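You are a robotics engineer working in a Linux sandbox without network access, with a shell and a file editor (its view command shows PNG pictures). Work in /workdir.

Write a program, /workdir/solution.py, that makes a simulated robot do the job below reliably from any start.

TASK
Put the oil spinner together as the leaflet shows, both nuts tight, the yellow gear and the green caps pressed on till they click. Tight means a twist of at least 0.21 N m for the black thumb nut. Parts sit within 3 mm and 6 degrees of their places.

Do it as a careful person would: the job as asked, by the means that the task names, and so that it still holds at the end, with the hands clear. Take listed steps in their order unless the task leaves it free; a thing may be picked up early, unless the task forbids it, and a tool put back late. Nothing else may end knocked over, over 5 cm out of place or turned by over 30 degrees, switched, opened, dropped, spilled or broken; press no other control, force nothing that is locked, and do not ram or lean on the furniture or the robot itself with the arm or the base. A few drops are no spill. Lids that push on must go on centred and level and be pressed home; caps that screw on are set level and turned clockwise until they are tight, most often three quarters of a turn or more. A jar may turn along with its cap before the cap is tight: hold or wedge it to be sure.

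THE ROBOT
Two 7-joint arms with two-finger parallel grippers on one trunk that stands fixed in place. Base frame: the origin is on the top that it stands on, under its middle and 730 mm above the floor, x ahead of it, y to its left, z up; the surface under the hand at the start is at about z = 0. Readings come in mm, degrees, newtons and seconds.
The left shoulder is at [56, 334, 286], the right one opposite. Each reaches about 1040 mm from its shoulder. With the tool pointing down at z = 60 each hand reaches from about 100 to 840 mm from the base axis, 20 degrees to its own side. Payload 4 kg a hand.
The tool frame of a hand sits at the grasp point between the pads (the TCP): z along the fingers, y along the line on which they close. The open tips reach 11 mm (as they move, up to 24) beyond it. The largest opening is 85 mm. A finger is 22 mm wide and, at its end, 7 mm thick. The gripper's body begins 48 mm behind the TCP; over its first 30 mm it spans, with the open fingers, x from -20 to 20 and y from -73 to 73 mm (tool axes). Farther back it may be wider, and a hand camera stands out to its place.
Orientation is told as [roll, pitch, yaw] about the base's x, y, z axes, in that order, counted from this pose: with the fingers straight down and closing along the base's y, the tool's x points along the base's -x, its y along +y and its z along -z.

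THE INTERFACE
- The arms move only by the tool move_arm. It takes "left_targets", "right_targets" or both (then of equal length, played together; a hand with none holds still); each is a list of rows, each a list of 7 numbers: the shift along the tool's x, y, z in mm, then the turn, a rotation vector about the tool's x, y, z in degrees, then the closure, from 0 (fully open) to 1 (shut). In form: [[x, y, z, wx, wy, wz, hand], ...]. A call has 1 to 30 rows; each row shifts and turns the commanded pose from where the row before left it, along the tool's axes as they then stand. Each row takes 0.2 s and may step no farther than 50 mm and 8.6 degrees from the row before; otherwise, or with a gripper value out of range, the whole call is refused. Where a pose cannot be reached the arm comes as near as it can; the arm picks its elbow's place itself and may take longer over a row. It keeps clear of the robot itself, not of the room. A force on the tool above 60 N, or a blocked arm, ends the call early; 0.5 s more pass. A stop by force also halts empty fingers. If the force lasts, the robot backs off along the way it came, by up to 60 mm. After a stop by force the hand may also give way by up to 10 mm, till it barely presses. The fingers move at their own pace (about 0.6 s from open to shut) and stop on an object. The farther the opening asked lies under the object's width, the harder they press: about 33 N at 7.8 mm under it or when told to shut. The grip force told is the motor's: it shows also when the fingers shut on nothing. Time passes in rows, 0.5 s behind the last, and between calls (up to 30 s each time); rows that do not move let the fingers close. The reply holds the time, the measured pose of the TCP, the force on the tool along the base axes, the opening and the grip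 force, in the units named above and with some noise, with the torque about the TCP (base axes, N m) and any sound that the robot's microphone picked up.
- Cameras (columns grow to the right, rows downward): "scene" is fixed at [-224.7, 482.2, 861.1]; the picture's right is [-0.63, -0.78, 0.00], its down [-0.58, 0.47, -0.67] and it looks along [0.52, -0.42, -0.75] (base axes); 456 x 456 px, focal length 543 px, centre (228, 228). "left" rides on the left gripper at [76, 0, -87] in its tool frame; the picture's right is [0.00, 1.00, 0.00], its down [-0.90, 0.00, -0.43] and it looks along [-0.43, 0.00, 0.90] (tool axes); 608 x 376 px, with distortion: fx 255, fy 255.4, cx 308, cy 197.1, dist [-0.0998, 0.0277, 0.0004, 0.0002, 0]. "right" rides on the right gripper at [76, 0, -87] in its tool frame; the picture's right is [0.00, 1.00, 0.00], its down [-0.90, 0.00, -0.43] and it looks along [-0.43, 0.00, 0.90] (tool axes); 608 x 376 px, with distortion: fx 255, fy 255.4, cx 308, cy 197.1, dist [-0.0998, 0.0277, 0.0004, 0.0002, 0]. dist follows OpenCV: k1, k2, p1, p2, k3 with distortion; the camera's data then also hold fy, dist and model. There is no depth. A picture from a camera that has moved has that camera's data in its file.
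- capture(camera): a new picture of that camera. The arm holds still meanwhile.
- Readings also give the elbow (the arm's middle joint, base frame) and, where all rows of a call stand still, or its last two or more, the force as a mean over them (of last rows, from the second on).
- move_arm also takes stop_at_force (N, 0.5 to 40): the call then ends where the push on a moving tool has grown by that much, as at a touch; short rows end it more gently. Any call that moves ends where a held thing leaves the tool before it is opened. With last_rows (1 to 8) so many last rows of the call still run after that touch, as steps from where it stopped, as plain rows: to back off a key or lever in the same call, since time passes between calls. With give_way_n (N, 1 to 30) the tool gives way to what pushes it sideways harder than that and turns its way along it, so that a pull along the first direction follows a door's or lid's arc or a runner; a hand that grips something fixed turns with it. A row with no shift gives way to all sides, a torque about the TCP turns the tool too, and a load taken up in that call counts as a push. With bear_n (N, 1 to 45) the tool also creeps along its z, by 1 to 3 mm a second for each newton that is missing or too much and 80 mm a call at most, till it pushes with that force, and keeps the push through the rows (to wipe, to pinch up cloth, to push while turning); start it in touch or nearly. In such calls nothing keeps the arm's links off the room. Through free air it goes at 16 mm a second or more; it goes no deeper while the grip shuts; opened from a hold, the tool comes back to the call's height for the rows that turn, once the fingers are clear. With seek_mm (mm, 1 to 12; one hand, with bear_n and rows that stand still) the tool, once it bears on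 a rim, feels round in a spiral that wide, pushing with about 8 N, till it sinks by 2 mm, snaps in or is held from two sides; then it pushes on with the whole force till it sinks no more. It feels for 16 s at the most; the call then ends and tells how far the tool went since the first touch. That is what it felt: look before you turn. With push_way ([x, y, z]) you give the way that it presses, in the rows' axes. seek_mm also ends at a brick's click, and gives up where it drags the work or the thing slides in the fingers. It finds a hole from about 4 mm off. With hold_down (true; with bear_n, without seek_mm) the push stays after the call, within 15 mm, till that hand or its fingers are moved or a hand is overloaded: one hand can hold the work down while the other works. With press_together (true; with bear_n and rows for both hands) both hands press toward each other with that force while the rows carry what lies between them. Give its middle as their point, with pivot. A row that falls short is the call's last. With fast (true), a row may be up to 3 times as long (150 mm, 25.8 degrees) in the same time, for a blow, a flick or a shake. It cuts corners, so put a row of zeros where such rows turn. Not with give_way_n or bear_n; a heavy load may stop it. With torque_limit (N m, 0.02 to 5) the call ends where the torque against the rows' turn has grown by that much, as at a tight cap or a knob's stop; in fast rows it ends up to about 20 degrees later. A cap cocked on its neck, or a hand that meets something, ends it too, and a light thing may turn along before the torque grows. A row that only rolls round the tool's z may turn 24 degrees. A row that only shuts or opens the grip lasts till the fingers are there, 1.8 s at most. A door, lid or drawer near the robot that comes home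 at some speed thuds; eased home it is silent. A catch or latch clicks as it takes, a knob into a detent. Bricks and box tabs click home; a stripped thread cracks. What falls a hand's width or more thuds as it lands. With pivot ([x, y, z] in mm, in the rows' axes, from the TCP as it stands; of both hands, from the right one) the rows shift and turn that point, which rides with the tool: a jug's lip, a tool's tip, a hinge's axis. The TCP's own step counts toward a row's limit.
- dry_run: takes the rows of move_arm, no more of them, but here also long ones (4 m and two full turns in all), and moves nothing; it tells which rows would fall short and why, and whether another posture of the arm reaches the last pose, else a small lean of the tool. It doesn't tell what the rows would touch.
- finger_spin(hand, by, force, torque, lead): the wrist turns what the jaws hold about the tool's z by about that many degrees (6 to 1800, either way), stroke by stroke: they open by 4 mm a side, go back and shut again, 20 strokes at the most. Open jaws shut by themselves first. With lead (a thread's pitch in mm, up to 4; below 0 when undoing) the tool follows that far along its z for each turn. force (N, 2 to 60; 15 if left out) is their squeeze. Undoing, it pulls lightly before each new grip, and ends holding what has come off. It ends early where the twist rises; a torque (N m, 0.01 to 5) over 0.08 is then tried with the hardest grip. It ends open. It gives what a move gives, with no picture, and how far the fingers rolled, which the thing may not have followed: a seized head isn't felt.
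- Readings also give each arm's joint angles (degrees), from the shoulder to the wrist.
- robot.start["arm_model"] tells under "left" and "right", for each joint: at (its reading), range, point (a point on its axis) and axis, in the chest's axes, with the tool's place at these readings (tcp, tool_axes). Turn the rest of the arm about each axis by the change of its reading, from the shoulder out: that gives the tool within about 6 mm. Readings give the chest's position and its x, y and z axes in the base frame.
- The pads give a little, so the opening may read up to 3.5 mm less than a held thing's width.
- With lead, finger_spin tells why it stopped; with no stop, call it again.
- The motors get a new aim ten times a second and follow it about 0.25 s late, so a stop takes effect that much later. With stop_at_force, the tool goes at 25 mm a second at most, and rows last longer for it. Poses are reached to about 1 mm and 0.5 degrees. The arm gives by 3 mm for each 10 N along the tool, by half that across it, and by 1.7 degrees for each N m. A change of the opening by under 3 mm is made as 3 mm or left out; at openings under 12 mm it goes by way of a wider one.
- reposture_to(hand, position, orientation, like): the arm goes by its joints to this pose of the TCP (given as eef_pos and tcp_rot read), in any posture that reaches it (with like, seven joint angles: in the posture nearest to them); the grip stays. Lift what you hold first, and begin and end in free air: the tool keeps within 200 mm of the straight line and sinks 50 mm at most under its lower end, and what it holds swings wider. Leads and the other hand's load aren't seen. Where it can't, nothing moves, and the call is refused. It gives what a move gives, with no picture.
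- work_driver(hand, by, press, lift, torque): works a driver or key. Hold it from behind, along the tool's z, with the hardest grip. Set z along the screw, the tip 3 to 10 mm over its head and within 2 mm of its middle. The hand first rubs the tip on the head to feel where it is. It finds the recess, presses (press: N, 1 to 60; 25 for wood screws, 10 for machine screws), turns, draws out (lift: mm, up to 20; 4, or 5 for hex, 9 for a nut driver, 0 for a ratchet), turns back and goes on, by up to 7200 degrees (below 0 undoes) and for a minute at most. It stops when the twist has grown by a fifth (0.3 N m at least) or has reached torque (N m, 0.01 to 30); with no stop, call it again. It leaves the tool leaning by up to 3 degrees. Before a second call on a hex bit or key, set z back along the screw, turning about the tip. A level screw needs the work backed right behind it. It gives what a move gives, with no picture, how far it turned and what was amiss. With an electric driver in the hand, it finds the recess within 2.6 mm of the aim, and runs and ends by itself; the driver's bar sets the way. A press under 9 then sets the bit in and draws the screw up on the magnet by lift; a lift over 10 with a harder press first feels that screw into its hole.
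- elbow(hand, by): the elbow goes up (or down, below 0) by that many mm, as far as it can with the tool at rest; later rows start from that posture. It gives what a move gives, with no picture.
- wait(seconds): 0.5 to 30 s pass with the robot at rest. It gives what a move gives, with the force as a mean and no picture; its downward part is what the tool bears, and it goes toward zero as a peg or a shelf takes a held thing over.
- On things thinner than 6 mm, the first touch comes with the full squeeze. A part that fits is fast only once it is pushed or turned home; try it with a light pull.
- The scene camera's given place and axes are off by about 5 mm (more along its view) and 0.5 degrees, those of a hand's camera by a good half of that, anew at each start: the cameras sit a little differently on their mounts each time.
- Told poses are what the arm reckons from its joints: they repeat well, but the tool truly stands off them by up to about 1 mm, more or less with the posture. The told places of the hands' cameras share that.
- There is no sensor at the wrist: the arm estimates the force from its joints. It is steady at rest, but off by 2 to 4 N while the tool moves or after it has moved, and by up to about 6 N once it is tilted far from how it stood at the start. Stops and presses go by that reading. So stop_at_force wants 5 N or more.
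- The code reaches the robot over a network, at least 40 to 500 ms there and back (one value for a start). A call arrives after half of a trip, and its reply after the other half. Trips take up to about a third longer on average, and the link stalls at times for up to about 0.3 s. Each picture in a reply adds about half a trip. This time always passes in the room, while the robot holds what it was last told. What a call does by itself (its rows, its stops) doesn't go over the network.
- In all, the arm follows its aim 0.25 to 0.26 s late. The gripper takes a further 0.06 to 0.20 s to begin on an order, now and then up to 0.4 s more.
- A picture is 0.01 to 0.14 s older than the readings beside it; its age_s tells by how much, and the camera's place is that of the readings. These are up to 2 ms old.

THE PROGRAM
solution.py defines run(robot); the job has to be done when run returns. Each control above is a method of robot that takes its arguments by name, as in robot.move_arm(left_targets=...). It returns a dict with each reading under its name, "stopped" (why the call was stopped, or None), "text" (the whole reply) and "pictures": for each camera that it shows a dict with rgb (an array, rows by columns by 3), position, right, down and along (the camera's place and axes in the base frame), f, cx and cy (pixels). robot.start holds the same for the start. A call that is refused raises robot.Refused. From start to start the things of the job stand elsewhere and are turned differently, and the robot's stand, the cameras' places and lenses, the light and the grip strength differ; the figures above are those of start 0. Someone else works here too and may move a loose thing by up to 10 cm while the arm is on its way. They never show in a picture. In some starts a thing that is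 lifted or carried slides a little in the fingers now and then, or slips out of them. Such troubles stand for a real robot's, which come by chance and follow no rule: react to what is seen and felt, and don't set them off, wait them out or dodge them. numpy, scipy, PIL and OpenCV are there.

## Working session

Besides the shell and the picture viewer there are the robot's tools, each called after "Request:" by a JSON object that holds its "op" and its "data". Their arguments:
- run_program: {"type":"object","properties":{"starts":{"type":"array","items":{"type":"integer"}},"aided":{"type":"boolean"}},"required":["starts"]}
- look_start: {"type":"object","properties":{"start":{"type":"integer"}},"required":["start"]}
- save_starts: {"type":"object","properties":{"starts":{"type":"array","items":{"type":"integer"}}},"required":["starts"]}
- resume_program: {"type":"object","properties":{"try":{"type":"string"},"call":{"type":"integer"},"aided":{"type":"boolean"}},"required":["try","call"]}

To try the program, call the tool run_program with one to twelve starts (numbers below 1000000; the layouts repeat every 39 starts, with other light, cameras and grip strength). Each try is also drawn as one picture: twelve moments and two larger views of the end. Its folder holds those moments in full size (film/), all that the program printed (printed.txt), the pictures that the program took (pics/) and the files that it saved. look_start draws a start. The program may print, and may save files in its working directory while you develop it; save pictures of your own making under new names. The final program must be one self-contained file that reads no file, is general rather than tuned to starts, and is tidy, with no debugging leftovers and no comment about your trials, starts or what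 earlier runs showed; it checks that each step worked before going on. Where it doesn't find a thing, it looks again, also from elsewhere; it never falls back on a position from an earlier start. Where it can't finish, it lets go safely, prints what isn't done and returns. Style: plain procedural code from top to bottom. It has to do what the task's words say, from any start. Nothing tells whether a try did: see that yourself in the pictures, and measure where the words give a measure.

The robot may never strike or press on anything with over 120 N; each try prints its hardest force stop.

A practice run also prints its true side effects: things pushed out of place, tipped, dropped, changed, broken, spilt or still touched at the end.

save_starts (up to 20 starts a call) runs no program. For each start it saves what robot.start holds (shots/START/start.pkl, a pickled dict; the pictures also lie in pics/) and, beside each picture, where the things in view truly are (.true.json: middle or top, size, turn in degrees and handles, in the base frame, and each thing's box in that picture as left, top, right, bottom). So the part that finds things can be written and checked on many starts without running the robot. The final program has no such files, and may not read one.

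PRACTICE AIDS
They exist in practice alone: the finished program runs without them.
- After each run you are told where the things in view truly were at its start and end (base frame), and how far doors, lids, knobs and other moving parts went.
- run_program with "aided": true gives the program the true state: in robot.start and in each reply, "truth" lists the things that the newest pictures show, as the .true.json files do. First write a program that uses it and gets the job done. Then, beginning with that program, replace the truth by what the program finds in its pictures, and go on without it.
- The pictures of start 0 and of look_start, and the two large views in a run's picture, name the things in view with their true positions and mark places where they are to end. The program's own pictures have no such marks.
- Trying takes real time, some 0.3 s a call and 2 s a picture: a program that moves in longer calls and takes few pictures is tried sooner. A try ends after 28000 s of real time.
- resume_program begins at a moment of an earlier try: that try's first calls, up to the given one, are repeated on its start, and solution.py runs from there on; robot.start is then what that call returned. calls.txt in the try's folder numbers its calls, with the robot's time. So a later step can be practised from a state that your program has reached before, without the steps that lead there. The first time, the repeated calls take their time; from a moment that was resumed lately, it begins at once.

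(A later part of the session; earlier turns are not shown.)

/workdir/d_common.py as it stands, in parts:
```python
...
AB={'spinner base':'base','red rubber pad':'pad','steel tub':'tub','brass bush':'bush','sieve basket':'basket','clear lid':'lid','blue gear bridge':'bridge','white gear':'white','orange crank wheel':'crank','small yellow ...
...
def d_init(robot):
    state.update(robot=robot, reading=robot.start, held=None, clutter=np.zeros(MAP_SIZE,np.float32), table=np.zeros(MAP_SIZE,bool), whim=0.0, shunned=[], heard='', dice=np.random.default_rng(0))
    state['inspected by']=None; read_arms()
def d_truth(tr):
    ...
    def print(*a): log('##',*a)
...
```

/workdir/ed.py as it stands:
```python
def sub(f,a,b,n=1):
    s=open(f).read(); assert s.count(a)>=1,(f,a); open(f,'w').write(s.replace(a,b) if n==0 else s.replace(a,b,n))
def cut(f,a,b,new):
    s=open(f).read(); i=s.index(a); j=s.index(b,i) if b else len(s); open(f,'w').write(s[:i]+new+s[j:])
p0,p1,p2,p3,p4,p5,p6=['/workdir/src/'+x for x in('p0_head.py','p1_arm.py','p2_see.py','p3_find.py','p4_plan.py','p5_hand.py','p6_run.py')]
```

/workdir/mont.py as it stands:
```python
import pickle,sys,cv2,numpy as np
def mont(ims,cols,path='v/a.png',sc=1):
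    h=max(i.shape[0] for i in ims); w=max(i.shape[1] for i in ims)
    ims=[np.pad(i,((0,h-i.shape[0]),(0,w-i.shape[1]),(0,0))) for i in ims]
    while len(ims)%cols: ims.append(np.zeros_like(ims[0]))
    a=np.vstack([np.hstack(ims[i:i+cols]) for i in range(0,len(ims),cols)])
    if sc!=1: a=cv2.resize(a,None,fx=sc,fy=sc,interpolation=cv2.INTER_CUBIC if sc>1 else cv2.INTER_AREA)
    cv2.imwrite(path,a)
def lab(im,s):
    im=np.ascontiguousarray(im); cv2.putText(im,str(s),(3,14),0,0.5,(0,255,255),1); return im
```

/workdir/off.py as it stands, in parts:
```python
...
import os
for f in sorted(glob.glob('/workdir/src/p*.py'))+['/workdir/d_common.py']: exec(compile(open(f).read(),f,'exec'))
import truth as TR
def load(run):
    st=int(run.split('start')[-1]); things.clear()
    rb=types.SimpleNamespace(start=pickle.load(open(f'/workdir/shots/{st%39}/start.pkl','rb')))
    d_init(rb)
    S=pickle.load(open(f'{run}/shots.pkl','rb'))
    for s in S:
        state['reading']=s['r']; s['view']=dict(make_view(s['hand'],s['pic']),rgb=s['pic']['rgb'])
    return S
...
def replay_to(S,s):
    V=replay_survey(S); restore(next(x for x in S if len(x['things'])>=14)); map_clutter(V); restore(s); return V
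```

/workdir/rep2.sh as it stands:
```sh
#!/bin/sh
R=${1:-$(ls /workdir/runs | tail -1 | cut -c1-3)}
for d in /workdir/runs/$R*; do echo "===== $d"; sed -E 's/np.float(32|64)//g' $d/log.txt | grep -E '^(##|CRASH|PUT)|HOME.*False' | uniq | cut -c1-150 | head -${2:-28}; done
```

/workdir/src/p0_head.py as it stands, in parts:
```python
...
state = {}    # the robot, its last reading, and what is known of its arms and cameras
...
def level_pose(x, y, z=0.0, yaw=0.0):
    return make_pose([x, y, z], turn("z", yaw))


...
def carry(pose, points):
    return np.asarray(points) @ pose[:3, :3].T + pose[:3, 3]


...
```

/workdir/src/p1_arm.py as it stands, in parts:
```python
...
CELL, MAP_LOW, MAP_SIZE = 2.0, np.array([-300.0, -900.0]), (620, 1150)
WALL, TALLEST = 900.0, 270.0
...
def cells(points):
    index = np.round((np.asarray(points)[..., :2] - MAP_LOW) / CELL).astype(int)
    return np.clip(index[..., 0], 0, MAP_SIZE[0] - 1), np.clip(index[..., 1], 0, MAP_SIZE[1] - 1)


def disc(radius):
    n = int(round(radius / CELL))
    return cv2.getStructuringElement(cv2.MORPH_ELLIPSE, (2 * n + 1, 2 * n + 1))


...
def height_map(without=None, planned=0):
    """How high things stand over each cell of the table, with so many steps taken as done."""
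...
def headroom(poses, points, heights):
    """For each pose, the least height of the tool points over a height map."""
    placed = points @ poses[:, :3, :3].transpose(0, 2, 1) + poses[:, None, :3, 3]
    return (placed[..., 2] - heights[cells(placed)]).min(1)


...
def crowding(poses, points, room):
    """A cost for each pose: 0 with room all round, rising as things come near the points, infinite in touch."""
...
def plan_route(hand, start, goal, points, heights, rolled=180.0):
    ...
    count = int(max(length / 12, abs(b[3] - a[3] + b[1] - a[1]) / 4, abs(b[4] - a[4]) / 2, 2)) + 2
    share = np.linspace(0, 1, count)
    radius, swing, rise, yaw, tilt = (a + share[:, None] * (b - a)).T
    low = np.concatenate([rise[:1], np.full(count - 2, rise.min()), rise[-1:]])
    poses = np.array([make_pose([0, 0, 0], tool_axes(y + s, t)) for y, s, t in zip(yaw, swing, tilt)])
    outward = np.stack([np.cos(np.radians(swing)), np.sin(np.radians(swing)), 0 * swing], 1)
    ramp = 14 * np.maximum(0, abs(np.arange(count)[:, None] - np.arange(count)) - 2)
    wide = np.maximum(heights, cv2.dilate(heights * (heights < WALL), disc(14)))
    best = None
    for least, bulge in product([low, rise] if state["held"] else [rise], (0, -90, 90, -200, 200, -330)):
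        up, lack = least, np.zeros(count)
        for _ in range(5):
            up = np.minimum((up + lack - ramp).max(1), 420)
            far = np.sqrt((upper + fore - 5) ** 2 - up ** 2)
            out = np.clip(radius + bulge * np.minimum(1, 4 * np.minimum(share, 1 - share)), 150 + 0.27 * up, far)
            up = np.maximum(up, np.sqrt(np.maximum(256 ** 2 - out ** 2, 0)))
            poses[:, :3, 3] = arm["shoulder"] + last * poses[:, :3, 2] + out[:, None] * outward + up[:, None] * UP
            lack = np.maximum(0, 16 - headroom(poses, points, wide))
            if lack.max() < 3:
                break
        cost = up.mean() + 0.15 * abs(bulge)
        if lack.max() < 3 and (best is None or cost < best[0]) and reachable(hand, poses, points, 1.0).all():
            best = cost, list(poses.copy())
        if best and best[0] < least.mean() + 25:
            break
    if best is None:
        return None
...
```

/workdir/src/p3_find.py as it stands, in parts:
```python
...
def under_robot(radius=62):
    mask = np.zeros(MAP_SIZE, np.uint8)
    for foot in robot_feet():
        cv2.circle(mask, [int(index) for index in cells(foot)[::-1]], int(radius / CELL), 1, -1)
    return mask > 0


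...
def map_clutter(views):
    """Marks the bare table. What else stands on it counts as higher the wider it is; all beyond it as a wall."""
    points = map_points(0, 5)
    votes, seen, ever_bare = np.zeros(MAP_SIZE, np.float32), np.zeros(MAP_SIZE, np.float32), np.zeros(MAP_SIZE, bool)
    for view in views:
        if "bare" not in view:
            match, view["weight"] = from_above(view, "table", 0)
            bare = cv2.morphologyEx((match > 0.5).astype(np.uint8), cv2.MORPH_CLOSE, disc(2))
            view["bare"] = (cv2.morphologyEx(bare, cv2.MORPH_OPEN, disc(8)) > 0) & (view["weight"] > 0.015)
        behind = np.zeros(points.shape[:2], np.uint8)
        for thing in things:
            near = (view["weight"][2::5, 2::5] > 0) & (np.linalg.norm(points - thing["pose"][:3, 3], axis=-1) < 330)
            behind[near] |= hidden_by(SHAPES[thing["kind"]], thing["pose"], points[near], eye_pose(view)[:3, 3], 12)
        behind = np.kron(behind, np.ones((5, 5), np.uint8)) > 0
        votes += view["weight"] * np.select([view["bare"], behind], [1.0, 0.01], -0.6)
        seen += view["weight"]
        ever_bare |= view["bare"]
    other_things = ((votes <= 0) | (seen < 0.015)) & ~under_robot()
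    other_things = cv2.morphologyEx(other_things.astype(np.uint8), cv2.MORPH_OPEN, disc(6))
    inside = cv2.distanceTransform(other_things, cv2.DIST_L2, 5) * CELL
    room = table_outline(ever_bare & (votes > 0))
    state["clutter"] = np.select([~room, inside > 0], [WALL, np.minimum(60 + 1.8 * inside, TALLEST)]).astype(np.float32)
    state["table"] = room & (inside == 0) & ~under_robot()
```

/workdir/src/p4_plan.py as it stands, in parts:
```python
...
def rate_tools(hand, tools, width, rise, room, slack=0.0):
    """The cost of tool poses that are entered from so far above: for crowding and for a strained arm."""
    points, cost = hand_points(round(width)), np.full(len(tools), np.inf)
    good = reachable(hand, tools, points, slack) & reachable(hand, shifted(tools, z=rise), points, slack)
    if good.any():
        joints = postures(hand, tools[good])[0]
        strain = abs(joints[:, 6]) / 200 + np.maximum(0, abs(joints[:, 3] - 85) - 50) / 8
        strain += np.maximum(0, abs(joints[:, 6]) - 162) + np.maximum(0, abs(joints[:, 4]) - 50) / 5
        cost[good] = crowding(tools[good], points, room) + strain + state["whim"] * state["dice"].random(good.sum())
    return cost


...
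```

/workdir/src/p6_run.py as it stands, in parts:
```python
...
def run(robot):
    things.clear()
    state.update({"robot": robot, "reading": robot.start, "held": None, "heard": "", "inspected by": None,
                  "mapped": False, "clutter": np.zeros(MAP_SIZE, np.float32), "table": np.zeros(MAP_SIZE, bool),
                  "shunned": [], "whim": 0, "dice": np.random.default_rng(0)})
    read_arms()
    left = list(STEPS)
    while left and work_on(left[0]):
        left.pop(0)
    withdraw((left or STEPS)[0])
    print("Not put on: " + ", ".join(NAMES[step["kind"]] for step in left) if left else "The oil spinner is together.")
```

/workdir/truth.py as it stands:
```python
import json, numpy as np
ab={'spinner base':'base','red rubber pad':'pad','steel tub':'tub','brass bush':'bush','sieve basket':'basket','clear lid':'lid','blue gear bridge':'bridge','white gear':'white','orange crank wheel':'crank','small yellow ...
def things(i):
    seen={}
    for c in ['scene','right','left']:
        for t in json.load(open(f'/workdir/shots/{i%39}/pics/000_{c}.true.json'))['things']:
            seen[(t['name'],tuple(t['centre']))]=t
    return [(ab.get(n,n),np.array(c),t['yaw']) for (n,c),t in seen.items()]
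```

Request:
{"op": "run_program", "data": {"starts": [215,216,217,218,219,220], "aided": true}}

```text
start 215: the program ran to its end; ended at 2920 s after 1714 calls; force stops 0; side effects: none; picture: runs/042_start215/film.png
truly, at the start (base frame, mm): spinner base middle [305.0, 31.0, 77.0], turned -87.0 degrees; red rubber pad middle [208.0, -270.0, 5.0], turned 127.0 degrees; steel tub middle [240.0, 345.0, 37.0], turned 124.0 degrees; brass bush middle [327.0, -391.0, 5.0], turned -177.0 degrees; sieve basket middle [454.0, 324.0, 50.0], turned -173.0 degrees; clear lid middle [445.0, -260.0, 13.0], turned -90.0 degrees; blue gear bridge middle [420.0, 45.0, 19.0], turned -90.0 degrees; white gear middle [198.0, -156.0, 6.0], turned 108.0 degrees; orange crank wheel middle [89.0, -107.0, 23.0], turned -73.0 degrees; small yellow gear middle [410.0, -136.0, 12.0], turned -82.0 degrees; black thumb nut middle [123.0, 44.0, 8.0], turned -123.0 degrees; black thumb nut middle [493.0, 224.0, 8.0], turned -97.0 degrees; green axle cap middle [346.0, -311.0, 9.0], turned -161.0 degrees; green axle cap middle [330.0, -193.0, 9.0], turned -36.0 degrees; leaflet middle [630.0, 2.0, 133.0], turned -90.0 degrees; pink fried cracker middle [346.0, -480.0, 38.0], turned -90.0 degrees
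truly, at the end (base frame, mm): spinner base middle [305.0, 31.0, 77.0], turned -87.0 degrees; steel tub middle [304.0, 60.0, 61.0], turned 15.0 degrees; sieve basket middle [304.0, 60.0, 100.0], turned 156.0 degrees; clear lid middle [414.0, -144.0, 14.0], turned -130.0 degrees; blue gear bridge middle [566.0, 396.0, 19.0], turned -30.0 degrees; white gear middle [198.0, -156.0, 6.0], turned 108.0 degrees; orange crank wheel middle [89.0, -107.0, 23.0], turned -73.0 degrees; small yellow gear middle [349.0, -158.0, 12.0], turned -67.0 degrees; black thumb nut middle [123.0, 44.0, 8.0], turned -123.0 degrees; black thumb nut middle [493.0, 224.0, 8.0], turned -97.0 degrees; green axle cap middle [346.0, -311.0, 9.0], turned -161.0 degrees; green axle cap middle [330.0, -193.0, 9.0], turned -36.0 degrees

start 216: the program ran to its end; ended at 561 s after 309 calls; force stops 0; side effects: none; picture: runs/042_start216/film.png
truly, at the start (base frame, mm): spinner base middle [258.0, 253.0, 77.0], turned -92.0 degrees; red rubber pad middle [67.0, 168.0, 5.0], turned -10.0 degrees; steel tub middle [141.0, 518.0, 37.0], turned 161.0 degrees; brass bush middle [382.0, 24.0, 5.0], turned -151.0 degrees; sieve basket middle [337.0, 480.0, 50.0], turned -101.0 degrees; clear lid middle [422.0, -97.0, 13.0], turned -97.0 degrees; blue gear bridge middle [354.0, 192.0, 19.0], turned -90.0 degrees; white gear middle [135.0, 87.0, 6.0], turned -48.0 degrees; orange crank wheel middle [220.0, -155.0, 23.0], turned 8.0 degrees; small yellow gear middle [280.0, -11.0, 12.0], turned -179.0 degrees; black thumb nut middle [435.0, 268.0, 8.0], turned 141.0 degrees; black thumb nut middle [427.0, 359.0, 8.0], turned -50.0 degrees; green axle cap middle [123.0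, -54.0, 9.0], turned -120.0 degrees; green axle cap middle [173.0, -29.0, 9.0], turned 178.0 degrees; leaflet middle [584.0, 210.0, 133.0], turned -90.0 degrees; pink fried cracker middle [296.0, -280.0, 38.0], turned -90.0 degrees
truly, at the end (base frame, mm): spinner base middle [258.0, 253.0, 77.0], turned -92.0 degrees; red rubber pad middle [260.0, 282.0, 19.0], turned -58.0 degrees; steel tub middle [500.0, 637.0, 71.0], turned -114.0 degrees; brass bush middle [382.0, 24.0, 5.0], turned -151.0 degrees; sieve basket middle [338.0, 497.0, 50.0], turned -92.0 degrees; clear lid middle [422.0, -97.0, 13.0], turned -97.0 degrees; blue gear bridge middle [354.0, 192.0, 19.0], turned -90.0 degrees; white gear middle [135.0, 87.0, 6.0], turned -48.0 degrees; orange crank wheel middle [220.0, -155.0, 23.0], turned 8.0 degrees; small yellow gear middle [280.0, -11.0, 12.0], turned -179.0 degrees; black thumb nut middle [435.0, 268.0, 8.0], turned 141.0 degrees; black thumb nut middle [424.0, 358.0, 8.0], turned -45.0 degrees; green axle cap middle [123.0, -54.0, 9.0], turned -120.0 degrees; green axle cap middle [173.0, -29.0, 9.0], turned 178.0 degrees

start 217: the program ran to its end; ended at 1033 s after 618 calls; force stops 0; side effects: none; picture: runs/042_start217/film.png
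truly, at the start (base frame, mm): spinner base middle [302.0, 209.0, 77.0], turned -92.0 degrees; red rubber pad middle [135.0, -134.0, 5.0], turned -96.0 degrees; steel tub middle [139.0, 478.0, 37.0], turned 75.0 degrees; brass bush middle [124.0, 179.0, 5.0], turned 33.0 degrees; sieve basket middle [338.0, 504.0, 50.0], turned -105.0 degrees; clear lid middle [502.0, -105.0, 13.0], turned 2.0 degrees; blue gear bridge middle [416.0, 211.0, 19.0], turned 81.0 degrees; white gear middle [180.0, 169.0, 6.0], turned 122.0 degrees; orange crank wheel middle [95.0, 56.0, 23.0], turned 89.0 degrees; small yellow gear middle [394.0, -20.0, 12.0], turned -79.0 degrees; black thumb nut middle [305.0, 391.0, 8.0], turned -174.0 degrees; black thumb nut middle [138.0, 251.0, 8.0], turned -51.0 degrees; green axle cap middle [338.0, 24.0, 9.0], turned -108.0 degrees; green axle cap middle [261.0, -6.0, 9.0], turned 147.0 degrees; pink fried cracker middle [346.0, -280.0, 38.0], turned -90.0 degrees; yellow fried cracker middle [290.0, -280.0, 38.0], turned -90.0 degrees
truly, at the end (base frame, mm): spinner base middle [302.0, 209.0, 77.0], turned -92.0 degrees; steel tub middle [302.0, 237.0, 61.0], turned 95.0 degrees; sieve basket middle [302.0, 238.0, 100.0], turned -115.0 degrees; clear lid middle [303.0, 237.0, 105.0], turned 86.0 degrees; blue gear bridge middle [301.0, 209.0, 141.0], turned -92.0 degrees; white gear middle [180.0, 169.0, 6.0], turned 122.0 degrees; orange crank wheel middle [95.0, 56.0, 23.0], turned 89.0 degrees; small yellow gear middle [394.0, -20.0, 12.0], turned -79.0 degrees; black thumb nut middle [305.0, 391.0, 8.0], turned -174.0 degrees; black thumb nut middle [138.0, 251.0, 8.0], turned -51.0 degrees; green axle cap middle [338.0, 24.0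, 9.0], turned -108.0 degrees; green axle cap middle [261.0, -6.0, 9.0], turned 147.0 degrees; leaflet middle [634.0, 210.0, 133.0], turned -90.0 degrees

start 218: the program ran to its end; ended at 1378 s after 725 calls; force stops 0; side effects: none; picture: runs/042_start218/film.png
truly, at the start (base frame, mm): spinner base middle [245.0, 211.0, 77.0], turned -90.0 degrees; red rubber pad middle [94.0, 233.0, 5.0], turned 107.0 degrees; steel tub middle [70.0, 543.0, 37.0], turned -174.0 degrees; brass bush middle [305.0, -141.0, 5.0], turned 94.0 degrees; sieve basket middle [349.0, 522.0, 50.0], turned 170.0 degrees; clear lid middle [476.0, -97.0, 13.0], turned 81.0 degrees; blue gear bridge middle [345.0, 179.0, 19.0], turned -90.0 degrees; white gear middle [352.0, -57.0, 6.0], turned -94.0 degrees; orange crank wheel middle [78.0, 87.0, 23.0], turned 94.0 degrees; small yellow gear middle [252.0, 27.0, 12.0], turned -137.0 degrees; black thumb nut middle [410.0, 266.0, 8.0], turned 124.0 degrees; black thumb nut middle [354.0, 370.0, 8.0], turned 175.0 degrees; green axle cap middle [200.0, 16.0, 9.0], turned 94.0 degrees; green axle cap middle [401.0, 208.0, 9.0], turned 134.0 degrees; leaflet middle [584.0, 210.0, 133.0], turned -90.0 degrees; short brown divider middle [382.0, -280.0, 27.0], turned -90.0 degrees
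truly, at the end (base frame, mm): spinner base middle [245.0, 211.0, 77.0], turned -90.0 degrees; steel tub middle [245.0, 239.0, 61.0], turned -111.0 degrees; sieve basket middle [245.0, 240.0, 100.0], turned 111.0 degrees; clear lid middle [245.0, 239.0, 105.0], turned -156.0 degrees; blue gear bridge middle [245.0, 210.0, 141.0], turned -90.0 degrees; white gear middle [352.0, -57.0, 6.0], turned -94.0 degrees; orange crank wheel middle [78.0, 87.0, 23.0], turned 94.0 degrees; small yellow gear middle [252.0, 27.0, 12.0], turned -137.0 degrees; black thumb nut middle [458.0, 261.0, 8.0], turned 123.0 degrees; black thumb nut middle [354.0, 384.0, 8.0], turned 175.0 degrees; green axle cap middle [200.0, 16.0, 9.0], turned 94.0 degrees; green axle cap middle [443.0, 207.0, 9.0], turned 114.0 degrees; leaflet middle [588.0, 209.0, 133.0], turned -91.0 degrees

start 219: the program ran to its end; ended at 1119 s after 658 calls; force stops 0; side effects: none; picture: runs/042_start219/film.png
truly, at the start (base frame, mm): spinner base middle [290.0, 209.0, 77.0], turned -95.0 degrees; red rubber pad middle [108.0, -112.0, 5.0], turned -99.0 degrees; steel tub middle [266.0, 476.0, 37.0], turned -60.0 degrees; brass bush middle [362.0, -131.0, 5.0], turned -11.0 degrees; sieve basket middle [497.0, 539.0, 50.0], turned 74.0 degrees; clear lid middle [523.0, -120.0, 13.0], turned 66.0 degrees; blue gear bridge middle [393.0, 152.0, 19.0], turned -92.0 degrees; white gear middle [276.0, -22.0, 6.0], turned 129.0 degrees; orange crank wheel middle [201.0, -50.0, 23.0], turned -97.0 degrees; small yellow gear middle [394.0, -62.0, 12.0], turned 101.0 degrees; black thumb nut middle [119.0, 188.0, 8.0], turned 105.0 degrees; black thumb nut middle [465.0, 292.0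, 8.0], turned 156.0 degrees; green axle cap middle [464.0, 431.0, 9.0], turned -20.0 degrees; green axle cap middle [471.0, 246.0, 9.0], turned 24.0 degrees; leaflet middle [610.0, 206.0, 133.0], turned -90.0 degrees
truly, at the end (base frame, mm): spinner base middle [290.0, 209.0, 77.0], turned -95.0 degrees; steel tub middle [292.0, 239.0, 61.0], turned 155.0 degrees; sieve basket middle [292.0, 238.0, 100.0], turned 58.0 degrees; clear lid middle [292.0, 240.0, 105.0], turned 69.0 degrees; blue gear bridge middle [290.0, 209.0, 141.0], turned -95.0 degrees; white gear middle [258.0, -67.0, 6.0], turned 131.0 degrees; orange crank wheel middle [201.0, -50.0, 23.0], turned -97.0 degrees; small yellow gear middle [394.0, -62.0, 12.0], turned 101.0 degrees; black thumb nut middle [119.0, 188.0, 8.0], turned 105.0 degrees; black thumb nut middle [495.0, 312.0, 9.0], turned -162.0 degrees; green axle cap middle [495.0, 234.0, 9.0], turned 64.0 degrees; leaflet middle [601.0, 240.0, 133.0], turned -92.0 degrees

start 220: the program ran to its end; ended at 1243 s after 662 calls; force stops 0; side effects: none; picture: runs/042_start220/film.png
truly, at the start (base frame, mm): spinner base middle [174.0, 39.0, 77.0], turned 76.0 degrees; red rubber pad middle [475.0, -63.0, 5.0], turned -27.0 degrees; steel tub middle [215.0, 358.0, 37.0], turned -86.0 degrees; brass bush middle [361.0, -407.0, 5.0], turned 114.0 degrees; sieve basket middle [463.0, 364.0, 50.0], turned 158.0 degrees; clear lid middle [437.0, -274.0, 13.0], turned -89.0 degrees; blue gear bridge middle [405.0, 11.0, 19.0], turned -90.0 degrees; white gear middle [199.0, -151.0, 6.0], turned 22.0 degrees; orange crank wheel middle [232.0, -291.0, 23.0], turned 22.0 degrees; small yellow gear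 middle [309.0, 41.0, 12.0], turned 51.0 degrees; black thumb nut middle [336.0, 153.0, 8.0], turned -109.0 degrees; black thumb nut middle [335.0, 256.0, 8.0], turned -6.0 degrees; green axle cap middle [470.0, -128.0, 9.0], turned 15.0 degrees; green axle cap middle [279.0, -160.0, 9.0], turned 150.0 degrees; leaflet middle [634.0, 10.0, 133.0], turned -90.0 degrees; long cream divider middle [470.0, -480.0, 27.0], turned -90.0 degrees
truly, at the end (base frame, mm): spinner base middle [174.0, 39.0, 77.0], turned 76.0 degrees; steel tub middle [167.0, 11.0, 61.0], turned -151.0 degrees; sieve basket middle [167.0, 11.0, 100.0], turned 117.0 degrees; clear lid middle [167.0, 10.0, 105.0], turned 40.0 degrees; blue gear bridge middle [175.0, 39.0, 141.0], turned 77.0 degrees; white gear middle [199.0, -151.0, 6.0], turned 22.0 degrees; orange crank wheel middle [232.0, -291.0, 23.0], turned 22.0 degrees; small yellow gear middle [526.0, -1.0, 12.0], turned -14.0 degrees; black thumb nut middle [342.0, 160.0, 8.0], turned -126.0 degrees; black thumb nut middle [356.0, 307.0, 8.0], turned 114.0 degrees; green axle cap middle [470.0, -128.0, 9.0], turned 15.0 degrees; green axle cap middle [279.0, -160.0, 9.0], turned 150.0 degrees; leaflet middle [634.0, 10.0, 133.0], turned -90.0 degrees
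```

```bash
cd /workdir; ./rep2.sh "" 26 | grep -v "^PUT.*lean 0" | cut -c1-135
```

```text
===== /workdir/runs/042_start215
## steel tub: FORCED DROP tub at [284.  48. 137.], 22 from its seat
## LIES tub 3 lean 31 sup 0.62 ev 125 col -1.00 [257.0, 28.0, 36.0] [([242.0, 17.0], -3.0, 117.0, 31)]
## LIES tub 3 lean 0 sup 0.64 ev 134 col -1.00 [276.0, 303.0, 0.0] [([276.0, 303.0], 0.0, -4.0, 0)]
## sieve basket: FORCED DROP basket at [343.  94. 170.], 52 from its seat
## LIES basket 3 lean 0 sup 0.62 ev 111 col -1.00 [348.0, 101.0, 96.0] [([348.0, 101.0], 98.0, 152.0, 0)]
## lid: FORCED DROP lid at [346.   3. 171.], 71 from its seat
## LIES lid 3 lean 0 sup 0.15 ev -45 col 0.36 [345.0, 14.0, 0.0] [([414.0, -144.0], -8.0, -130.0, 174)]
## LIES lid 3 lean 0 sup 0.45 ev 5 col 0.41 [303.0, 61.0, 53.0] [([414.0, -144.0], -8.0, -130.0, 174)]
## LIES lid 3 lean 6 sup 0.65 ev 113 col 0.46 [414.0, -144.0, 12.0] [([414.0, -144.0], -8.0, -130.0, 174)]
## LIES lid 3 lean 0 sup 0.36 ev -24 col 0.22 [311.0, 83.0, 53.0] [([414.0, -144.0], -8.0, -130.0, 174)]
## LIES lid 3 lean 6 sup 0.65 ev 113 col 0.40 [414.0, -144.0, 11.0] [([414.0, -144.0], -8.0, -130.0, 174)]
## LIES lid 3 lean 0 sup 0.23 ev -102 col 0.14 [587.0, 157.0, -0.0] [([414.0, -144.0], -8.0, -130.0, 174)]
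## LIES lid 2 lean 7 sup 0.25 ev -65 col 0.06 [612.0, -492.0, 2.0] [([414.0, -144.0], -8.0, -130.0, 174)]
## lid: the lid cannot be found
## LIES lid 3 lean 0 sup 0.16 ev -49 col 0.17 [346.0, 4.0, 0.0] [([414.0, -144.0], -8.0, -130.0, 174)]
## LIES lid 3 lean 4 sup 0.50 ev 18 col 0.52 [303.0, 61.0, 52.0] [([414.0, -144.0], -8.0, -130.0, 174)]
## LIES lid 3 lean 6 sup 0.65 ev 109 col 0.40 [413.0, -144.0, 12.0] [([414.0, -144.0], -8.0, -130.0, 174)]
## LIES lid 3 lean 4 sup 0.27 ev -80 col 0.13 [591.0, 151.0, 3.0] [([414.0, -144.0], -8.0, -130.0, 174)]
## LIES lid 3 lean 20 sup 0.52 ev 17 col 0.46 [302.0, 62.0, 47.0] [([414.0, -144.0], -8.0, -130.0, 174)]
## LIES lid 3 lean 5 sup 0.65 ev 109 col 0.43 [413.0, -144.0, 12.0] [([414.0, -144.0], -8.0, -130.0, 174)]
## LIES lid 3 lean 3 sup 0.28 ev -79 col 0.16 [601.0, 153.0, -3.0] [([414.0, -144.0], -8.0, -130.0, 174)]
## LIES lid 3 lean 0 sup 0.28 ev -74 col 0.16 [581.0, -146.0, 0.0] [([414.0, -144.0], -8.0, -130.0, 174)]
## lid: the lid cannot be found
## LIES lid 3 lean 0 sup 0.16 ev -43 col 0.26 [339.0, 4.0, 0.0] [([414.0, -144.0], -8.0, -130.0, 174)]
===== /workdir/runs/042_start216
## steel tub: FORCED DROP tub at [264. 331. 170.], 49 from its seat
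## LIES tub 3 lean 62 sup 0.41 ev -9 col -1.00 [331.0, 324.0, 143.0] [([500.0, 637.0], -5.0, -114.0, 90)]
   HOME tub False 0.0 [((0.17), [0.3, 0.3, -1.6]), ((0.17), [0.8, 1.0, 6.6]), ((0.17), [0.1, 1.0, 10.9])] col 0.08 [([500.0, 637.0], -5
## LIES tub 3 lean 59 sup 0.31 ev -43 col -1.00 [379.0, 369.0, 54.0] [([500.0, 637.0], -5.0, -114.0, 90)]
## LIES tub 3 lean 61 sup 0.44 ev 9 col -1.00 [475.0, 244.0, 52.0] [([500.0, 637.0], -5.0, -114.0, 90)]
## LIES tub 3 lean 51 sup 0.36 ev -36 col -1.00 [245.0, 521.0, 85.0] [([500.0, 637.0], -5.0, -114.0, 90)]
## LIES tub 2 lean 64 sup 0.55 ev 46 col -1.00 [375.0, 607.0, 65.0] [([500.0, 637.0], -5.0, -114.0, 90)]
## steel tub: no hand can take the steel tub
## Not put on: steel tub, brass bush, sieve basket, lid, gear bridge, thumb nut, thumb nut, yellow gear, white gear, crank wheel, green
===== /workdir/runs/042_start217
## steel tub: FORCED DROP tub at [295. 316. 169.], 77 from its seat
## LIES tub 3 lean 0 sup 0.65 ev 136 col -1.00 [178.0, 588.0, 0.0] [([179.0, 586.0], 0.0, -169.0, 0)]
## sieve basket: the sieve basket is not where it was
## LIES basket 3 lean 0 sup 0.63 ev 111 col -1.00 [382.0, 424.0, 0.0] [([383.0, 423.0], 0.0, -111.0, 0)]
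## sieve basket: FORCED DROP basket at [365. 244. 114.], 62 from its seat
## LIES basket 3 lean 0 sup 0.62 ev 110 col -1.00 [419.0, 420.0, 0.0] [([419.0, 419.0], 0.0, -126.0, 0)]
## lid: FORCED DROP lid at [339. 208. 165.], 48 from its seat
## LIES lid 3 lean 50 sup 0.54 ev 66 col 0.93 [364.0, 155.0, 51.0] [([372.0, 146.0], -16.0, 49.0, 52)]
## LIES lid 3 lean 0 sup 0.78 ev 178 col 1.00 [302.0, -109.0, 0.0] [([302.0, -110.0], 0.0, 59.0, 0)]
## gear bridge: FORCED DROP bridge at [319. 202. 170.], 20 from its seat
   HOME bridge False 0.0 [((0.22), [0.7, 0.0, -1.7]), ((0.2), [0.0, -0.2, 3.2]), ((0.17), [-0.2, -0.1, 12.0])] col 0.21 [([342.0, 197.0
## LIES bridge 3 lean 0 sup 0.65 ev 185 col 0.98 [341.0, 199.0, 102.0] [([342.0, 197.0], 101.0, -91.0, 0)]
## ALL DROPS DONE
===== /workdir/runs/042_start218
## steel tub: FORCED DROP tub at [265. 298. 169.], 62 from its seat
## LIES tub 3 lean 51 sup 0.37 ev -29 col -1.00 [325.0, 171.0, 94.0] [([448.0, 522.0], -4.0, -94.0, 25)]
   HOME tub False 0.0 [((0.12), [-0.2, 0.1, -1.6]), ((0.11), [-0.5, 0.1, 6.1]), ((0.11), [-0.5, 1.1, 14.0])] col 0.11 [([448.0, 522.0],
## LIES tub 3 lean 21 sup 0.56 ev 83 col -1.00 [437.0, 523.0, 25.0] [([448.0, 522.0], -4.0, -94.0, 25)]
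## LIES tub 3 lean 0 sup 0.57 ev 85 col -1.00 [542.0, 565.0, 0.0] [([540.0, 563.0], 0.0, -156.0, 0)]
## sieve basket: FORCED DROP basket at [260. 243. 134.], 15 from its seat
## LIES basket 3 lean 0 sup 0.61 ev 102 col -1.00 [247.0, 240.0, 50.0] [([245.0, 240.0], 50.0, 112.0, 0)]
## lid: FORCED DROP lid at [248. 196. 171.], 44 from its seat
## LIES lid 3 lean 39 sup 0.60 ev 93 col 0.99 [251.0, 189.0, 106.0] [([252.0, 181.0], 45.0, 132.0, 40)]
## LIES lid 3 lean 0 sup 0.74 ev 158 col 0.98 [276.0, 516.0, 0.0] [([276.0, 515.0], 0.0, -127.0, 0)]
## gear bridge: FORCED DROP bridge at [327. 182. 135.], 86 from its seat
## LIES bridge 3 lean 90 sup 0.58 ev 94 col 0.98 [368.0, 186.0, 16.0] [([350.0, 193.0], 0.0, -108.0, 90)]
## LIES bridge 3 lean 115 sup 0.19 ev -143 col 1.00 [381.0, 148.0, 19.0] [([365.0, 185.0], 0.0, -95.0, 90)]
## gear bridge: the gear bridge is not where it was
## LIES bridge 3 lean 90 sup 0.58 ev 101 col 1.00 [384.0, 182.0, 16.0] [([365.0, 185.0], 0.0, -95.0, 90)]
## LIES bridge 3 lean 0 sup 0.59 ev 116 col 0.96 [397.0, 182.0, 0.0] [([396.0, 182.0], 0.0, -94.0, 0)]
## ALL DROPS DONE
===== /workdir/runs/042_start219
## steel tub: FORCED DROP tub at [351. 270. 171.], 67 from its seat
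## LIES tub 3 lean 7 sup 0.67 ev 157 col -1.00 [403.0, 238.0, 8.0] [([407.0, 239.0], -2.0, -112.0, 7)]
## LIES tub 3 lean 0 sup 0.63 ev 118 col -1.00 [300.0, 492.0, 0.0] [([300.0, 492.0], 0.0, -47.0, 0)]
## sieve basket: FORCED DROP basket at [344. 264. 139.], 58 from its seat
## LIES basket 3 lean 0 sup 0.58 ev 88 col -1.00 [345.0, 263.0, 93.0] [([344.0, 263.0], 98.0, 33.0, 0)]
## lid: FORCED DROP lid at [308. 227. 165.], 20 from its seat
## LIES lid 3 lean 51 sup 0.49 ev 36 col 0.96 [364.0, 177.0, 49.0] [([373.0, 169.0], -19.0, 115.0, 54)]
## LIES lid 3 lean 0 sup 0.84 ev 206 col 0.96 [325.0, 492.0, 0.0] [([325.0, 492.0], 0.0, 89.0, 0)]
## gear bridge: FORCED DROP bridge at [314. 187. 170.], 34 from its seat
   HOME bridge False 0.0 [((0.22), [0.0, -0.3, 0.4]), ((0.19), [0.0, -0.6, 4.5]), ((0.19), [0.0, 0.2, 10.4])] col 0.06 [([365.0, 83.0],
## LIES bridge 3 lean 0 sup 0.68 ev 176 col 0.83 [364.0, 84.0, -0.0] [([365.0, 83.0], 0.0, -114.0, 0)]
## LIES bridge 3 lean 0 sup 0.65 ev 178 col 0.93 [492.0, -84.0, 0.0] [([492.0, -85.0], 0.0, -61.0, 0)]
## ALL DROPS DONE
===== /workdir/runs/042_start220
## steel tub: FORCED DROP tub at [192.  63. 170.], 57 from its seat
## LIES tub 3 lean 13 sup 0.62 ev 125 col -1.00 [238.0, 54.0, 16.0] [([246.0, 53.0], -3.0, -87.0, 13)]
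## LIES tub 3 lean 0 sup 0.69 ev 157 col -1.00 [613.0, -326.0, 0.0] [([613.0, -326.0], 0.0, -138.0, 0)]
## sieve basket: FORCED DROP basket at [215.  23. 114.], 50 from its seat
## LIES basket 3 lean 0 sup 0.65 ev 126 col -1.00 [443.0, 253.0, 0.0] [([444.0, 253.0], 0.0, 176.0, 0)]
## lid: FORCED DROP lid at [184.   8. 165.], 17 from its seat
## LIES lid 3 lean 40 sup 0.64 ev 119 col 1.00 [216.0, -0.0, 106.0] [([225.0, -1.0], 43.0, -38.0, 42)]
## LIES lid 3 lean 0 sup 0.81 ev 193 col 1.00 [396.0, -251.0, 0.0] [([396.0, -252.0], 0.0, -8.0, 0)]
## lid: the lid is not where it was
## LIES lid 3 lean 0 sup 0.80 ev 192 col 0.99 [333.0, -243.0, 0.0] [([333.0, -243.0], 0.0, -7.0, 0)]
## gear bridge: FORCED DROP bridge at [194.  42. 169.], 20 from its seat
   HOME bridge False 0.0 [((0.19), [0.1, 0.2, -0.1]), ((0.18), [-0.2, -0.2, 3.6]), ((0.15), [0.4, -0.3, 11.2])] col 0.23 [([381.0, 114.
## LIES bridge 3 lean 0 sup 0.65 ev 184 col 0.77 [381.0, 115.0, 0.0] [([381.0, 114.0], 0.0, 67.0, 0)]
## ALL DROPS DONE
```

```bash
cd /workdir; cat > t22.py <<'EOF'
from off import *
for run in sys.argv[1:]:
    S=pickle.load(open(run+'/shots.pkl','rb')); last={}
    for s in S:
        for t in s['truth'] or []:
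            if t['name']=='leaflet':
                c=np.array(t['centre']); key=round(c[1]/690+0.2)
                if key in last and np.linalg.norm(c-last[key][0])>1.5: print(run,last[key][1],s['n'],s['tag'],s['hand'],s['r'][s['hand']+'_eef_pos'],last[key][0],c,t['yaw'])
                last[key]=c,s['n']
EOF
python3 t22.py runs/042_start21[89]; grep -n -A22 "FORCED DROP bridge" runs/042_start219/log.txt | cut -c1-170
```

```text
runs/042_start218 200 224 views_from left [276.3, 319.7, 280.2] [584. 210. 133.] [588. 209. 133.] -91.0
runs/042_start219 197 226 views_from left [369.0, 254.2, 279.4] [598. 240. 133.] [601. 240. 133.] -92.0
153:## gear bridge: FORCED DROP bridge at [314. 187. 170.], 34 from its seat
154-552 t907 set_fingers/let_go l [314.1, 186.8, 194.8] F [3.1, 1.1, 1.0] op 44.7 0.1 z=169.7 
155-   INSPECT left [([289.4, 209.7], -94.78, np.float64(0.64))]
156-   HOME bridge False 0.0 [(np.float64(0.22), [0.0, -0.3, 0.4]), (np.float64(0.19), [0.0, -0.6, 4.5]), (np.float64(0.19), [0.0, 0.2, 10.4])] col 0.06 [([365.0, 83.0], 
157-LOCATE bridge 0.76 [364.0, 84.0, -0.0] -114 [([365.0, 83.0], 0.0, -114.0, 0)] [0.27, 0.11]
158-## LIES bridge 3 lean 0 sup 0.68 ev 176 col 0.83 [364.0, 84.0, -0.0] [([365.0, 83.0], 0.0, -114.0, 0)]
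159-== STEP bridge
160-TAKE bridge left cost 7.0 tilt 0 w 8 open 22.0
161-597 t1003 lower/take l [364.5, 82.9, 44.5] F [0.5, 2.1, 1.1] op 22.1 0.1  
162-602 t1008 set_fingers/take l [364.6, 83.6, 40.8] F [0.6, -1.9, 1.3] op 8.0 21.3  
163-     true-believed bridge [ 0.2 -0.7  0.6] tilt 0
164-     seen-believed [(np.float64(0.63), [-0.3, -0.0, 0.5]), (np.float64(0.63), [-0.3, -0.1, 1.0]), (np.float64(0.26), [0.4, -0.2, 5.3])] used [0. 0. 0.] col -1.00
165-PUT [492.0, -84.0, 0.0] lean 0
166-606 t1016 lower/set_down l [492.7, -84.4, 40.8] F [0.8, 3.2, -2.2] op 8.0 21.7 z=-0.0 ['stopped in row 16 (left hand): FORCE']
167-607 t1018 set_fingers/let_go l [492.8, -84.5, 41.0] F [0.6, 2.2, 0.2] op 20.4 0.1 z=0.2 
168-## LIES bridge 3 lean 0 sup 0.65 ev 178 col 0.93 [492.0, -84.0, 0.0] [([492.0, -85.0], 0.0, -61.0, 0)]
169-TAKE bridge left cost 0.5 tilt 0 w 32 open 46.0
170-635 t1084 lower/take l [492.5, -84.7, 28.4] F [1.0, 1.4, -0.5] op 46.4 0.0  
171-640 t1088 set_fingers/take l [491.7, -84.2, 25.0] F [1.0, 1.5, 2.7] op 31.9 18.3  
172-     true-believed bridge [0.2 0.4 0. ] tilt 0
173-     seen-believed [(np.float64(0.7), [-0.2, 0.5, -0.1]), (np.float64(0.67), [1.4, 0.5, 2.8]), (np.float64(0.66), [1.0, 0.5, 3.3])] used [0. 0. 0.] col -1.00
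174-     true-believed bridge [ 1.1  0.1 -0. ] tilt 0
175-     seen-believed [(np.float64(0.68), [0.1, 0.5, -0.3]), (np.float64(0.66), [1.8, 0.5, 2.5]), (np.float64(0.65), [1.5, 0.5, 2.8])] used [0. 0. 0.] col -1.00
```

```bash
cd /workdir; cat > t22.py <<'EOF'
from off import *
for run in sys.argv[1:]:
    if not os.path.exists(run+'/shots.pkl'): continue
    S=pickle.load(open(run+'/shots.pkl','rb')); last=[]
    for s in S:
        for t in s['truth'] or []:
            if AB.get(t['name'],'leaf')=='leaf':
                c=np.array(t['centre']); m=sorted([e for e in last if e[2]==t['name'] and np.linalg.norm(e[0]-c)<(150 if t['name']=='leaflet' else 18)],key=lambda e:np.linalg.norm(e[0]-c))
                if not m: last.append([c,s['n'],t['name']]); continue
                e=m[0]
                if np.linalg.norm(c-e[0])>2.5: print(run,t['name'],e[1],s['n'],s['tag'],s['hand'],s['r'][s['hand']+'_eef_pos'],e[0],c,t['yaw'])
                e[:2]=c,s['n']
EOF
python3 t22.py runs/042_start219 runs/02[89]* runs/03[4-9]* | cut -c1-170 | head -50; head -40 runs/042_start219/log.txt | cut -c1-150 | grep -v LOCATE
```

```text
runs/042_start219 leaflet 26 88 views_from right [417.4, 153.5, 147.8] [610. 206. 133.] [598. 240. 133.] -91.0
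runs/042_start219 leaflet 197 226 views_from left [369.0, 254.2, 279.4] [598. 240. 133.] [601. 240. 133.] -92.0
runs/028_start16 leaflet 418 424 take left [605.9, 370.8, 78.1] [634. 110. 133.] [641. 113. 133.] -92.0
runs/029_start24 leaflet 59 139 views_from right [492.1, -554.6, 305.1] [ 639. -530.  133.] [ 635. -575.  133.] -90.0
runs/029_start24 leaflet 1788 1794 views_from right [593.2, -403.2, 160.4] [ 635. -575.  133.] [ 643. -570.  133.] -92.0
runs/029_start27 leaflet 106 120 views_from right [321.0, 104.8, 210.4] [616. 145. 133.] [628. 147. 133.] -96.0
runs/029_start27 leaflet 450 453 bring_over left [299.7, 106.5, 186.9] [628. 147. 133.] [624. 113. 133.] -97.0
runs/038_start205 leaflet 314 323 views_from left [537.4, 395.9, 279.1] [614. 138. 133.] [616. 135. 133.] -91.0
TAKE bridge right cost 1.2 tilt 0 w 32 open 46.0
117 t226 lower/take r [393.8, 152.2, 28.7] F [-0.1, -0.6, 0.3] op 46.0 0.1  
122 t230 set_fingers/take r [393.6, 152.3, 25.5] F [-0.6, 0.2, -0.3] op 31.9 18.8  
     true-believed bridge [-0.1 -0.3 -0.6] tilt 0
     seen-believed [(np.float64(0.67), [0.2, 0.0, -0.7]), (np.float64(0.66), [0.1, 0.0, -0.2]), (np.float64(0.65), [0.1, 0.0, 0.5])] used [0. 0. 0.] c
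PUT [300.0, -204.0, 0.0] lean 0
128 t244 lower/set_down r [301.2, -203.7, 25.4] F [0.3, -1.0, -3.8] op 31.9 18.8 z=-0.1 ['stopped in row 16 (right hand): FORCE']
129 t245 set_fingers/let_go r [301.2, -203.7, 25.5] F [0.3, -1.4, -0.8] op 43.7 0.0 z=-0.0 
== STEP pad
   INSPECT left [([289.4, 209.7], -94.8, np.float64(0.67))]
TAKE pad left cost 3.9 tilt 8 w 56 open 70.0
172 t321 lower/take l [107.1, -112.7, 24.9] F [0.4, 0.6, 0.4] op 70.3 0.1  
177 t326 set_fingers/take l [108.1, -114.2, 24.2] F [1.3, 1.1, 3.1] op 52.7 12.2  
     true-believed pad [1.4 0.6 0.2] tilt 0
     seen-believed [(np.float64(0.57), [-0.4, 0.3, 1.5]), (np.float64(0.59), [-1.4, 0.4, 2.8]), (np.float64(0.35), [0.8, 0.1, 10.7])] used [0. 0. 0.] 
     true-believed pad [ 0.4 -0.   0.1] tilt 0
     seen-believed [(np.float64(0.56), [-0.5, 0.1, 1.0]), (np.float64(0.58), [-1.2, 0.2, 2.0]), (np.float64(0.38), [0.3, 0.2, 10.6])] used [0. 0. 0.] 
187 t346 lower/slide_on l [294.0, 236.9, 54.9] F [3.0, -0.1, -0.8] op 55.2 15.9 z=30.7 
188 t350 lower/slide_on l [294.0, 237.4, 37.8] F [1.8, -0.7, -0.1] op 55.2 15.4 z=13.6 ['stopped in row 13 (left hand): FORCE']
189 t351 set_fingers/let_go l [294.1, 237.4, 37.7] F [2.0, -0.8, -1.0] op 68.5 0.1 z=13.5 
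   INSPECT left [([289.3, 209.6], -94.77, np.float64(0.68))]
   HOME pad True 14.0 [(np.float64(0.68), [0.1, 0.3, -0.8]), (np.float64(0.68), [0.1, 0.3, -0.2]), (np.float64(0.67), [0.1, 0.3, 0.6])] col 0.99 [([29
== STEP tub
TAKE tub left cost 0.3 tilt 0 w 3 open 23.0
210 t381 lower/take l [247.3, 542.5, 79.5] F [-0.9, -0.8, -0.4] op 22.9 0.1  
215 t386 set_fingers/take l [247.3, 542.4, 77.4] F [2.1, 0.7, 0.5] op 2.3 17.4  
```

```bash
cd /workdir; sed -n 24,30p runs/042_start219/calls.txt | cut -c1-250; cat > t24.py <<'EOF'
from off import *
S=pickle.load(open(sys.argv[1]+'/shots.pkl','rb'))
for s in S:
    if int(sys.argv[2])<=s['n']<=int(sys.argv[3]): print(s['n'],s['hand'],s['r']['t'],s['r'][s['hand']+'_eef_pos'],s['r'][s['hand']+'_tcp_rot'],[t['centre'] for t in s['truth'] if t['name']=='leaflet'])
EOF
python3 t24.py runs/042_start219 0 95;  python3 t24.py runs/029_start24 40 140
```

```text
24 44.9 s move_arm
25 46.5 s move_arm
26 46.6 s capture
27 49.5 s move_arm
28 53.6 s reposture_to
29 61.2 s reposture_to
30 64.3 s move_arm
8 left 16.4 [370.4, 280.4, 320.1] [-0.1, 0.1, -98.6] [[610.0, 206.0, 133.0]]
13 left 24.3 [370.0, 281.3, 320.2] [0.0, 0.0, 81.3] [[610.0, 206.0, 133.0]]
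17 left 30.8 [138.0, 141.8, 306.1] [-0.2, 0.3, 36.1] []
20 left 36.2 [395.4, 498.5, 305.7] [-0.2, -0.1, 50.9] [[610.0, 206.0, 133.0]]
23 left 40.9 [443.5, 142.2, 303.2] [0.3, -0.2, 50.9] [[610.0, 206.0, 133.0]]
26 left 46.5 [572.1, 502.9, 303.8] [-0.2, 0.0, 51.0] [[610.0, 206.0, 133.0]]
32 right 65.1 [370.3, -281.1, 319.7] [0.0, 0.1, -81.3] []
37 right 72.7 [370.1, -280.7, 319.9] [0.3, -0.1, 98.8] []
40 right 75.8 [432.1, -441.0, 305.2] [-0.4, 0.0, 98.8] []
44 right 81.2 [214.8, -466.2, 304.6] [0.0, 0.4, 8.6] []
47 right 85.3 [421.3, -725.4, 304.7] [0.2, -0.1, 8.7] []
50 right 88.1 [298.4, -790.1, 305.1] [-0.1, 0.0, 8.8] []
58 right 104.5 [136.5, -141.4, 305.1] [0.0, 0.2, 9.1] []
61 right 108.0 [377.6, -119.3, 305.0] [0.0, 0.2, 9.1] []
64 right 111.2 [588.1, -188.6, 305.9] [-0.2, -0.3, -6.0] []
73 right 128.1 [566.9, -620.0, 304.7] [0.0, 0.3, -6.0] [[639.0, -530.0, 133.0]]
76 right 132.5 [166.8, -585.1, 304.4] [0.0, 0.1, -6.0] []
79 right 136.3 [169.9, -881.7, 304.2] [0.0, -0.2, -6.0] []
88 right 180.8 [417.4, 153.5, 147.8] [0.2, 0.2, 0.1] [[598.0, 240.0, 133.0]]
95 right 193.1 [379.3, 175.0, 147.3] [0.1, 0.1, 120.0] [[598.0, 240.0, 133.0]]
46 right 82.3 [142.7, -144.2, 304.7] [-0.1, 0.1, 8.8] []
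53 right 96.4 [149.1, -559.8, 304.7] [0.1, 0.1, 9.0] []
56 right 100.4 [377.9, -798.7, 305.7] [0.1, 0.1, 9.0] []
59 right 104.3 [566.9, -630.5, 303.4] [-0.2, 0.4, 8.9] [[639.0, -530.0, 133.0]]
68 right 121.2 [574.6, -192.7, 305.3] [-0.1, -0.2, -6.1] []
71 right 142.4 [604.0, 2.4, 280.3] [0.1, 0.4, -6.1] [[610.0, 206.0, 133.0]]
76 right 151.7 [638.2, -22.4, 280.8] [0.0, 0.1, 114.2] [[610.0, 206.0, 133.0]]
81 right 159.5 [618.3, 21.4, 280.0] [-0.4, 0.0, -66.3] [[610.0, 206.0, 133.0]]
85 right 167.0 [418.5, 151.3, 147.6] [0.1, -0.3, 0.2] [[610.0, 206.0, 133.0]]
92 right 179.9 [379.5, 173.0, 147.5] [-0.1, 0.0, 120.1] [[610.0, 206.0, 133.0]]
98 right 188.1 [379.2, 130.1, 148.2] [0.3, -0.2, -120.4] [[610.0, 206.0, 133.0]]
103 right 196.2 [400.0, 174.8, 268.5] [0.0, 0.0, 75.1] [[610.0, 206.0, 133.0]]
109 right 207.6 [582.8, -296.1, 159.9] [0.3, 0.1, -66.4] []
116 right 219.3 [589.3, -341.7, 159.8] [0.0, 0.1, 83.9] []
122 right 228.6 [611.1, -302.9, 160.2] [0.0, 0.0, -141.2] []
125 right 236.4 [369.5, -280.9, 319.2] [0.2, 0.0, -80.9] []
130 right 244.2 [370.5, -280.4, 319.9] [0.1, 0.3, 99.0] []
133 right 248.4 [114.2, -106.5, 305.8] [-0.1, -0.2, 98.9] []
136 right 253.5 [225.3, -448.3, 305.1] [0.0, 0.0, 24.1] []
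139 right 257.2 [492.1, -554.6, 305.1] [-0.1, 0.0, 24.1] [[635.0, -575.0, 133.0]]
```

```bash
cd /workdir; cat > e1.py <<'EOF'
from ed import *
sub(p3,'''    """Marks the bare table. What else stands on it counts as higher the wider it is; all beyond it as a wall."""''',
'''    """Marks the bare table. What else stands on it counts as higher the wider it is; all beyond it as a wall.

    Something big may also be tall right up to its edge, so the hands keep off it where they can.
    """''')
sub(p3,'''    state["table"] = room & (inside == 0) & ~under_robot()''','''    state["table"] = room & (inside == 0) & ~under_robot()
    state["big things"] = cv2.dilate(np.float32(TALLEST - 5) * (inside > 40), disc(50))''')
sub(p1,'''    best = None
    for least, bulge''','''    wary, midway = np.maximum(wide, state["big things"]), length * np.minimum(share, 1 - share) > 60
    best = None
    for least, bulge''')
sub(p1,'''            lack = np.maximum(0, 16 - headroom(poses, points, wide))
''','''            for some, under in ((midway, wary), (~midway, wide)):
                lack[some] = np.maximum(0, 16 - headroom(poses[some], points, under))
''')
sub(p4,'''        cost[good] = crowding(tools[good], points, room) + strain + state["whim"] * state["dice"].random(good.sum())
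''','''        cost[good] = crowding(tools[good], points, room) + strain + state["whim"] * state["dice"].random(good.sum())
        cost[good] += 3 * (headroom(tools[good], points[::3], state["big things"]) < 0)
''')
sub(p6,'''"table": np.zeros(MAP_SIZE, bool),
                  "shunned": [],''','''"table": np.zeros(MAP_SIZE, bool),
                  "big things": np.zeros(MAP_SIZE, np.float32), "shunned": [],''')
sub('d_common.py',"state['inspected by']=None;","state['inspected by']=None; state['big things']=np.zeros(MAP_SIZE,np.float32);")
EOF
python3 e1.py; cat > t25.py <<'EOF'
from off import *
ims=[]
for run in sys.argv[1:]:
    S=load(run); s=next(x for x in S if len(x['things'])>=14); V=replay_to(S,s)
    H=height_map(); im=cv2.applyColorMap(np.clip(H*0.9,0,255).astype(np.uint8),cv2.COLORMAP_JET); im[H==0]=255; im[H>800]=90
    cs,_=cv2.findContours((state['big things']>0).astype(np.uint8),cv2.RETR_LIST,cv2.CHAIN_APPROX_NONE); cv2.drawContours(im,cs,-1,(255,0,255),1)
    for x in S[:25]:
        for t in x['truth']:
            if t['name']=='leaflet':
                p=level_pose(*t['centre'][:2],0,t['yaw']); q=carry(p,np.array([[210,96,0],[210,-96,0],[-210,-96,0],[-210,96,0]]))
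                cv2.polylines(im,[np.stack(cells(q)[::-1],1).astype(np.int32)],True,(0,0,0),1)
    ims.append(lab(im[::-1,::-1][80:560,100:1050],run)); del S,V
mont(ims,2)
EOF
python3 t25.py runs/042_start21[5-9] runs/029_start24
```

```text
(no output)
```

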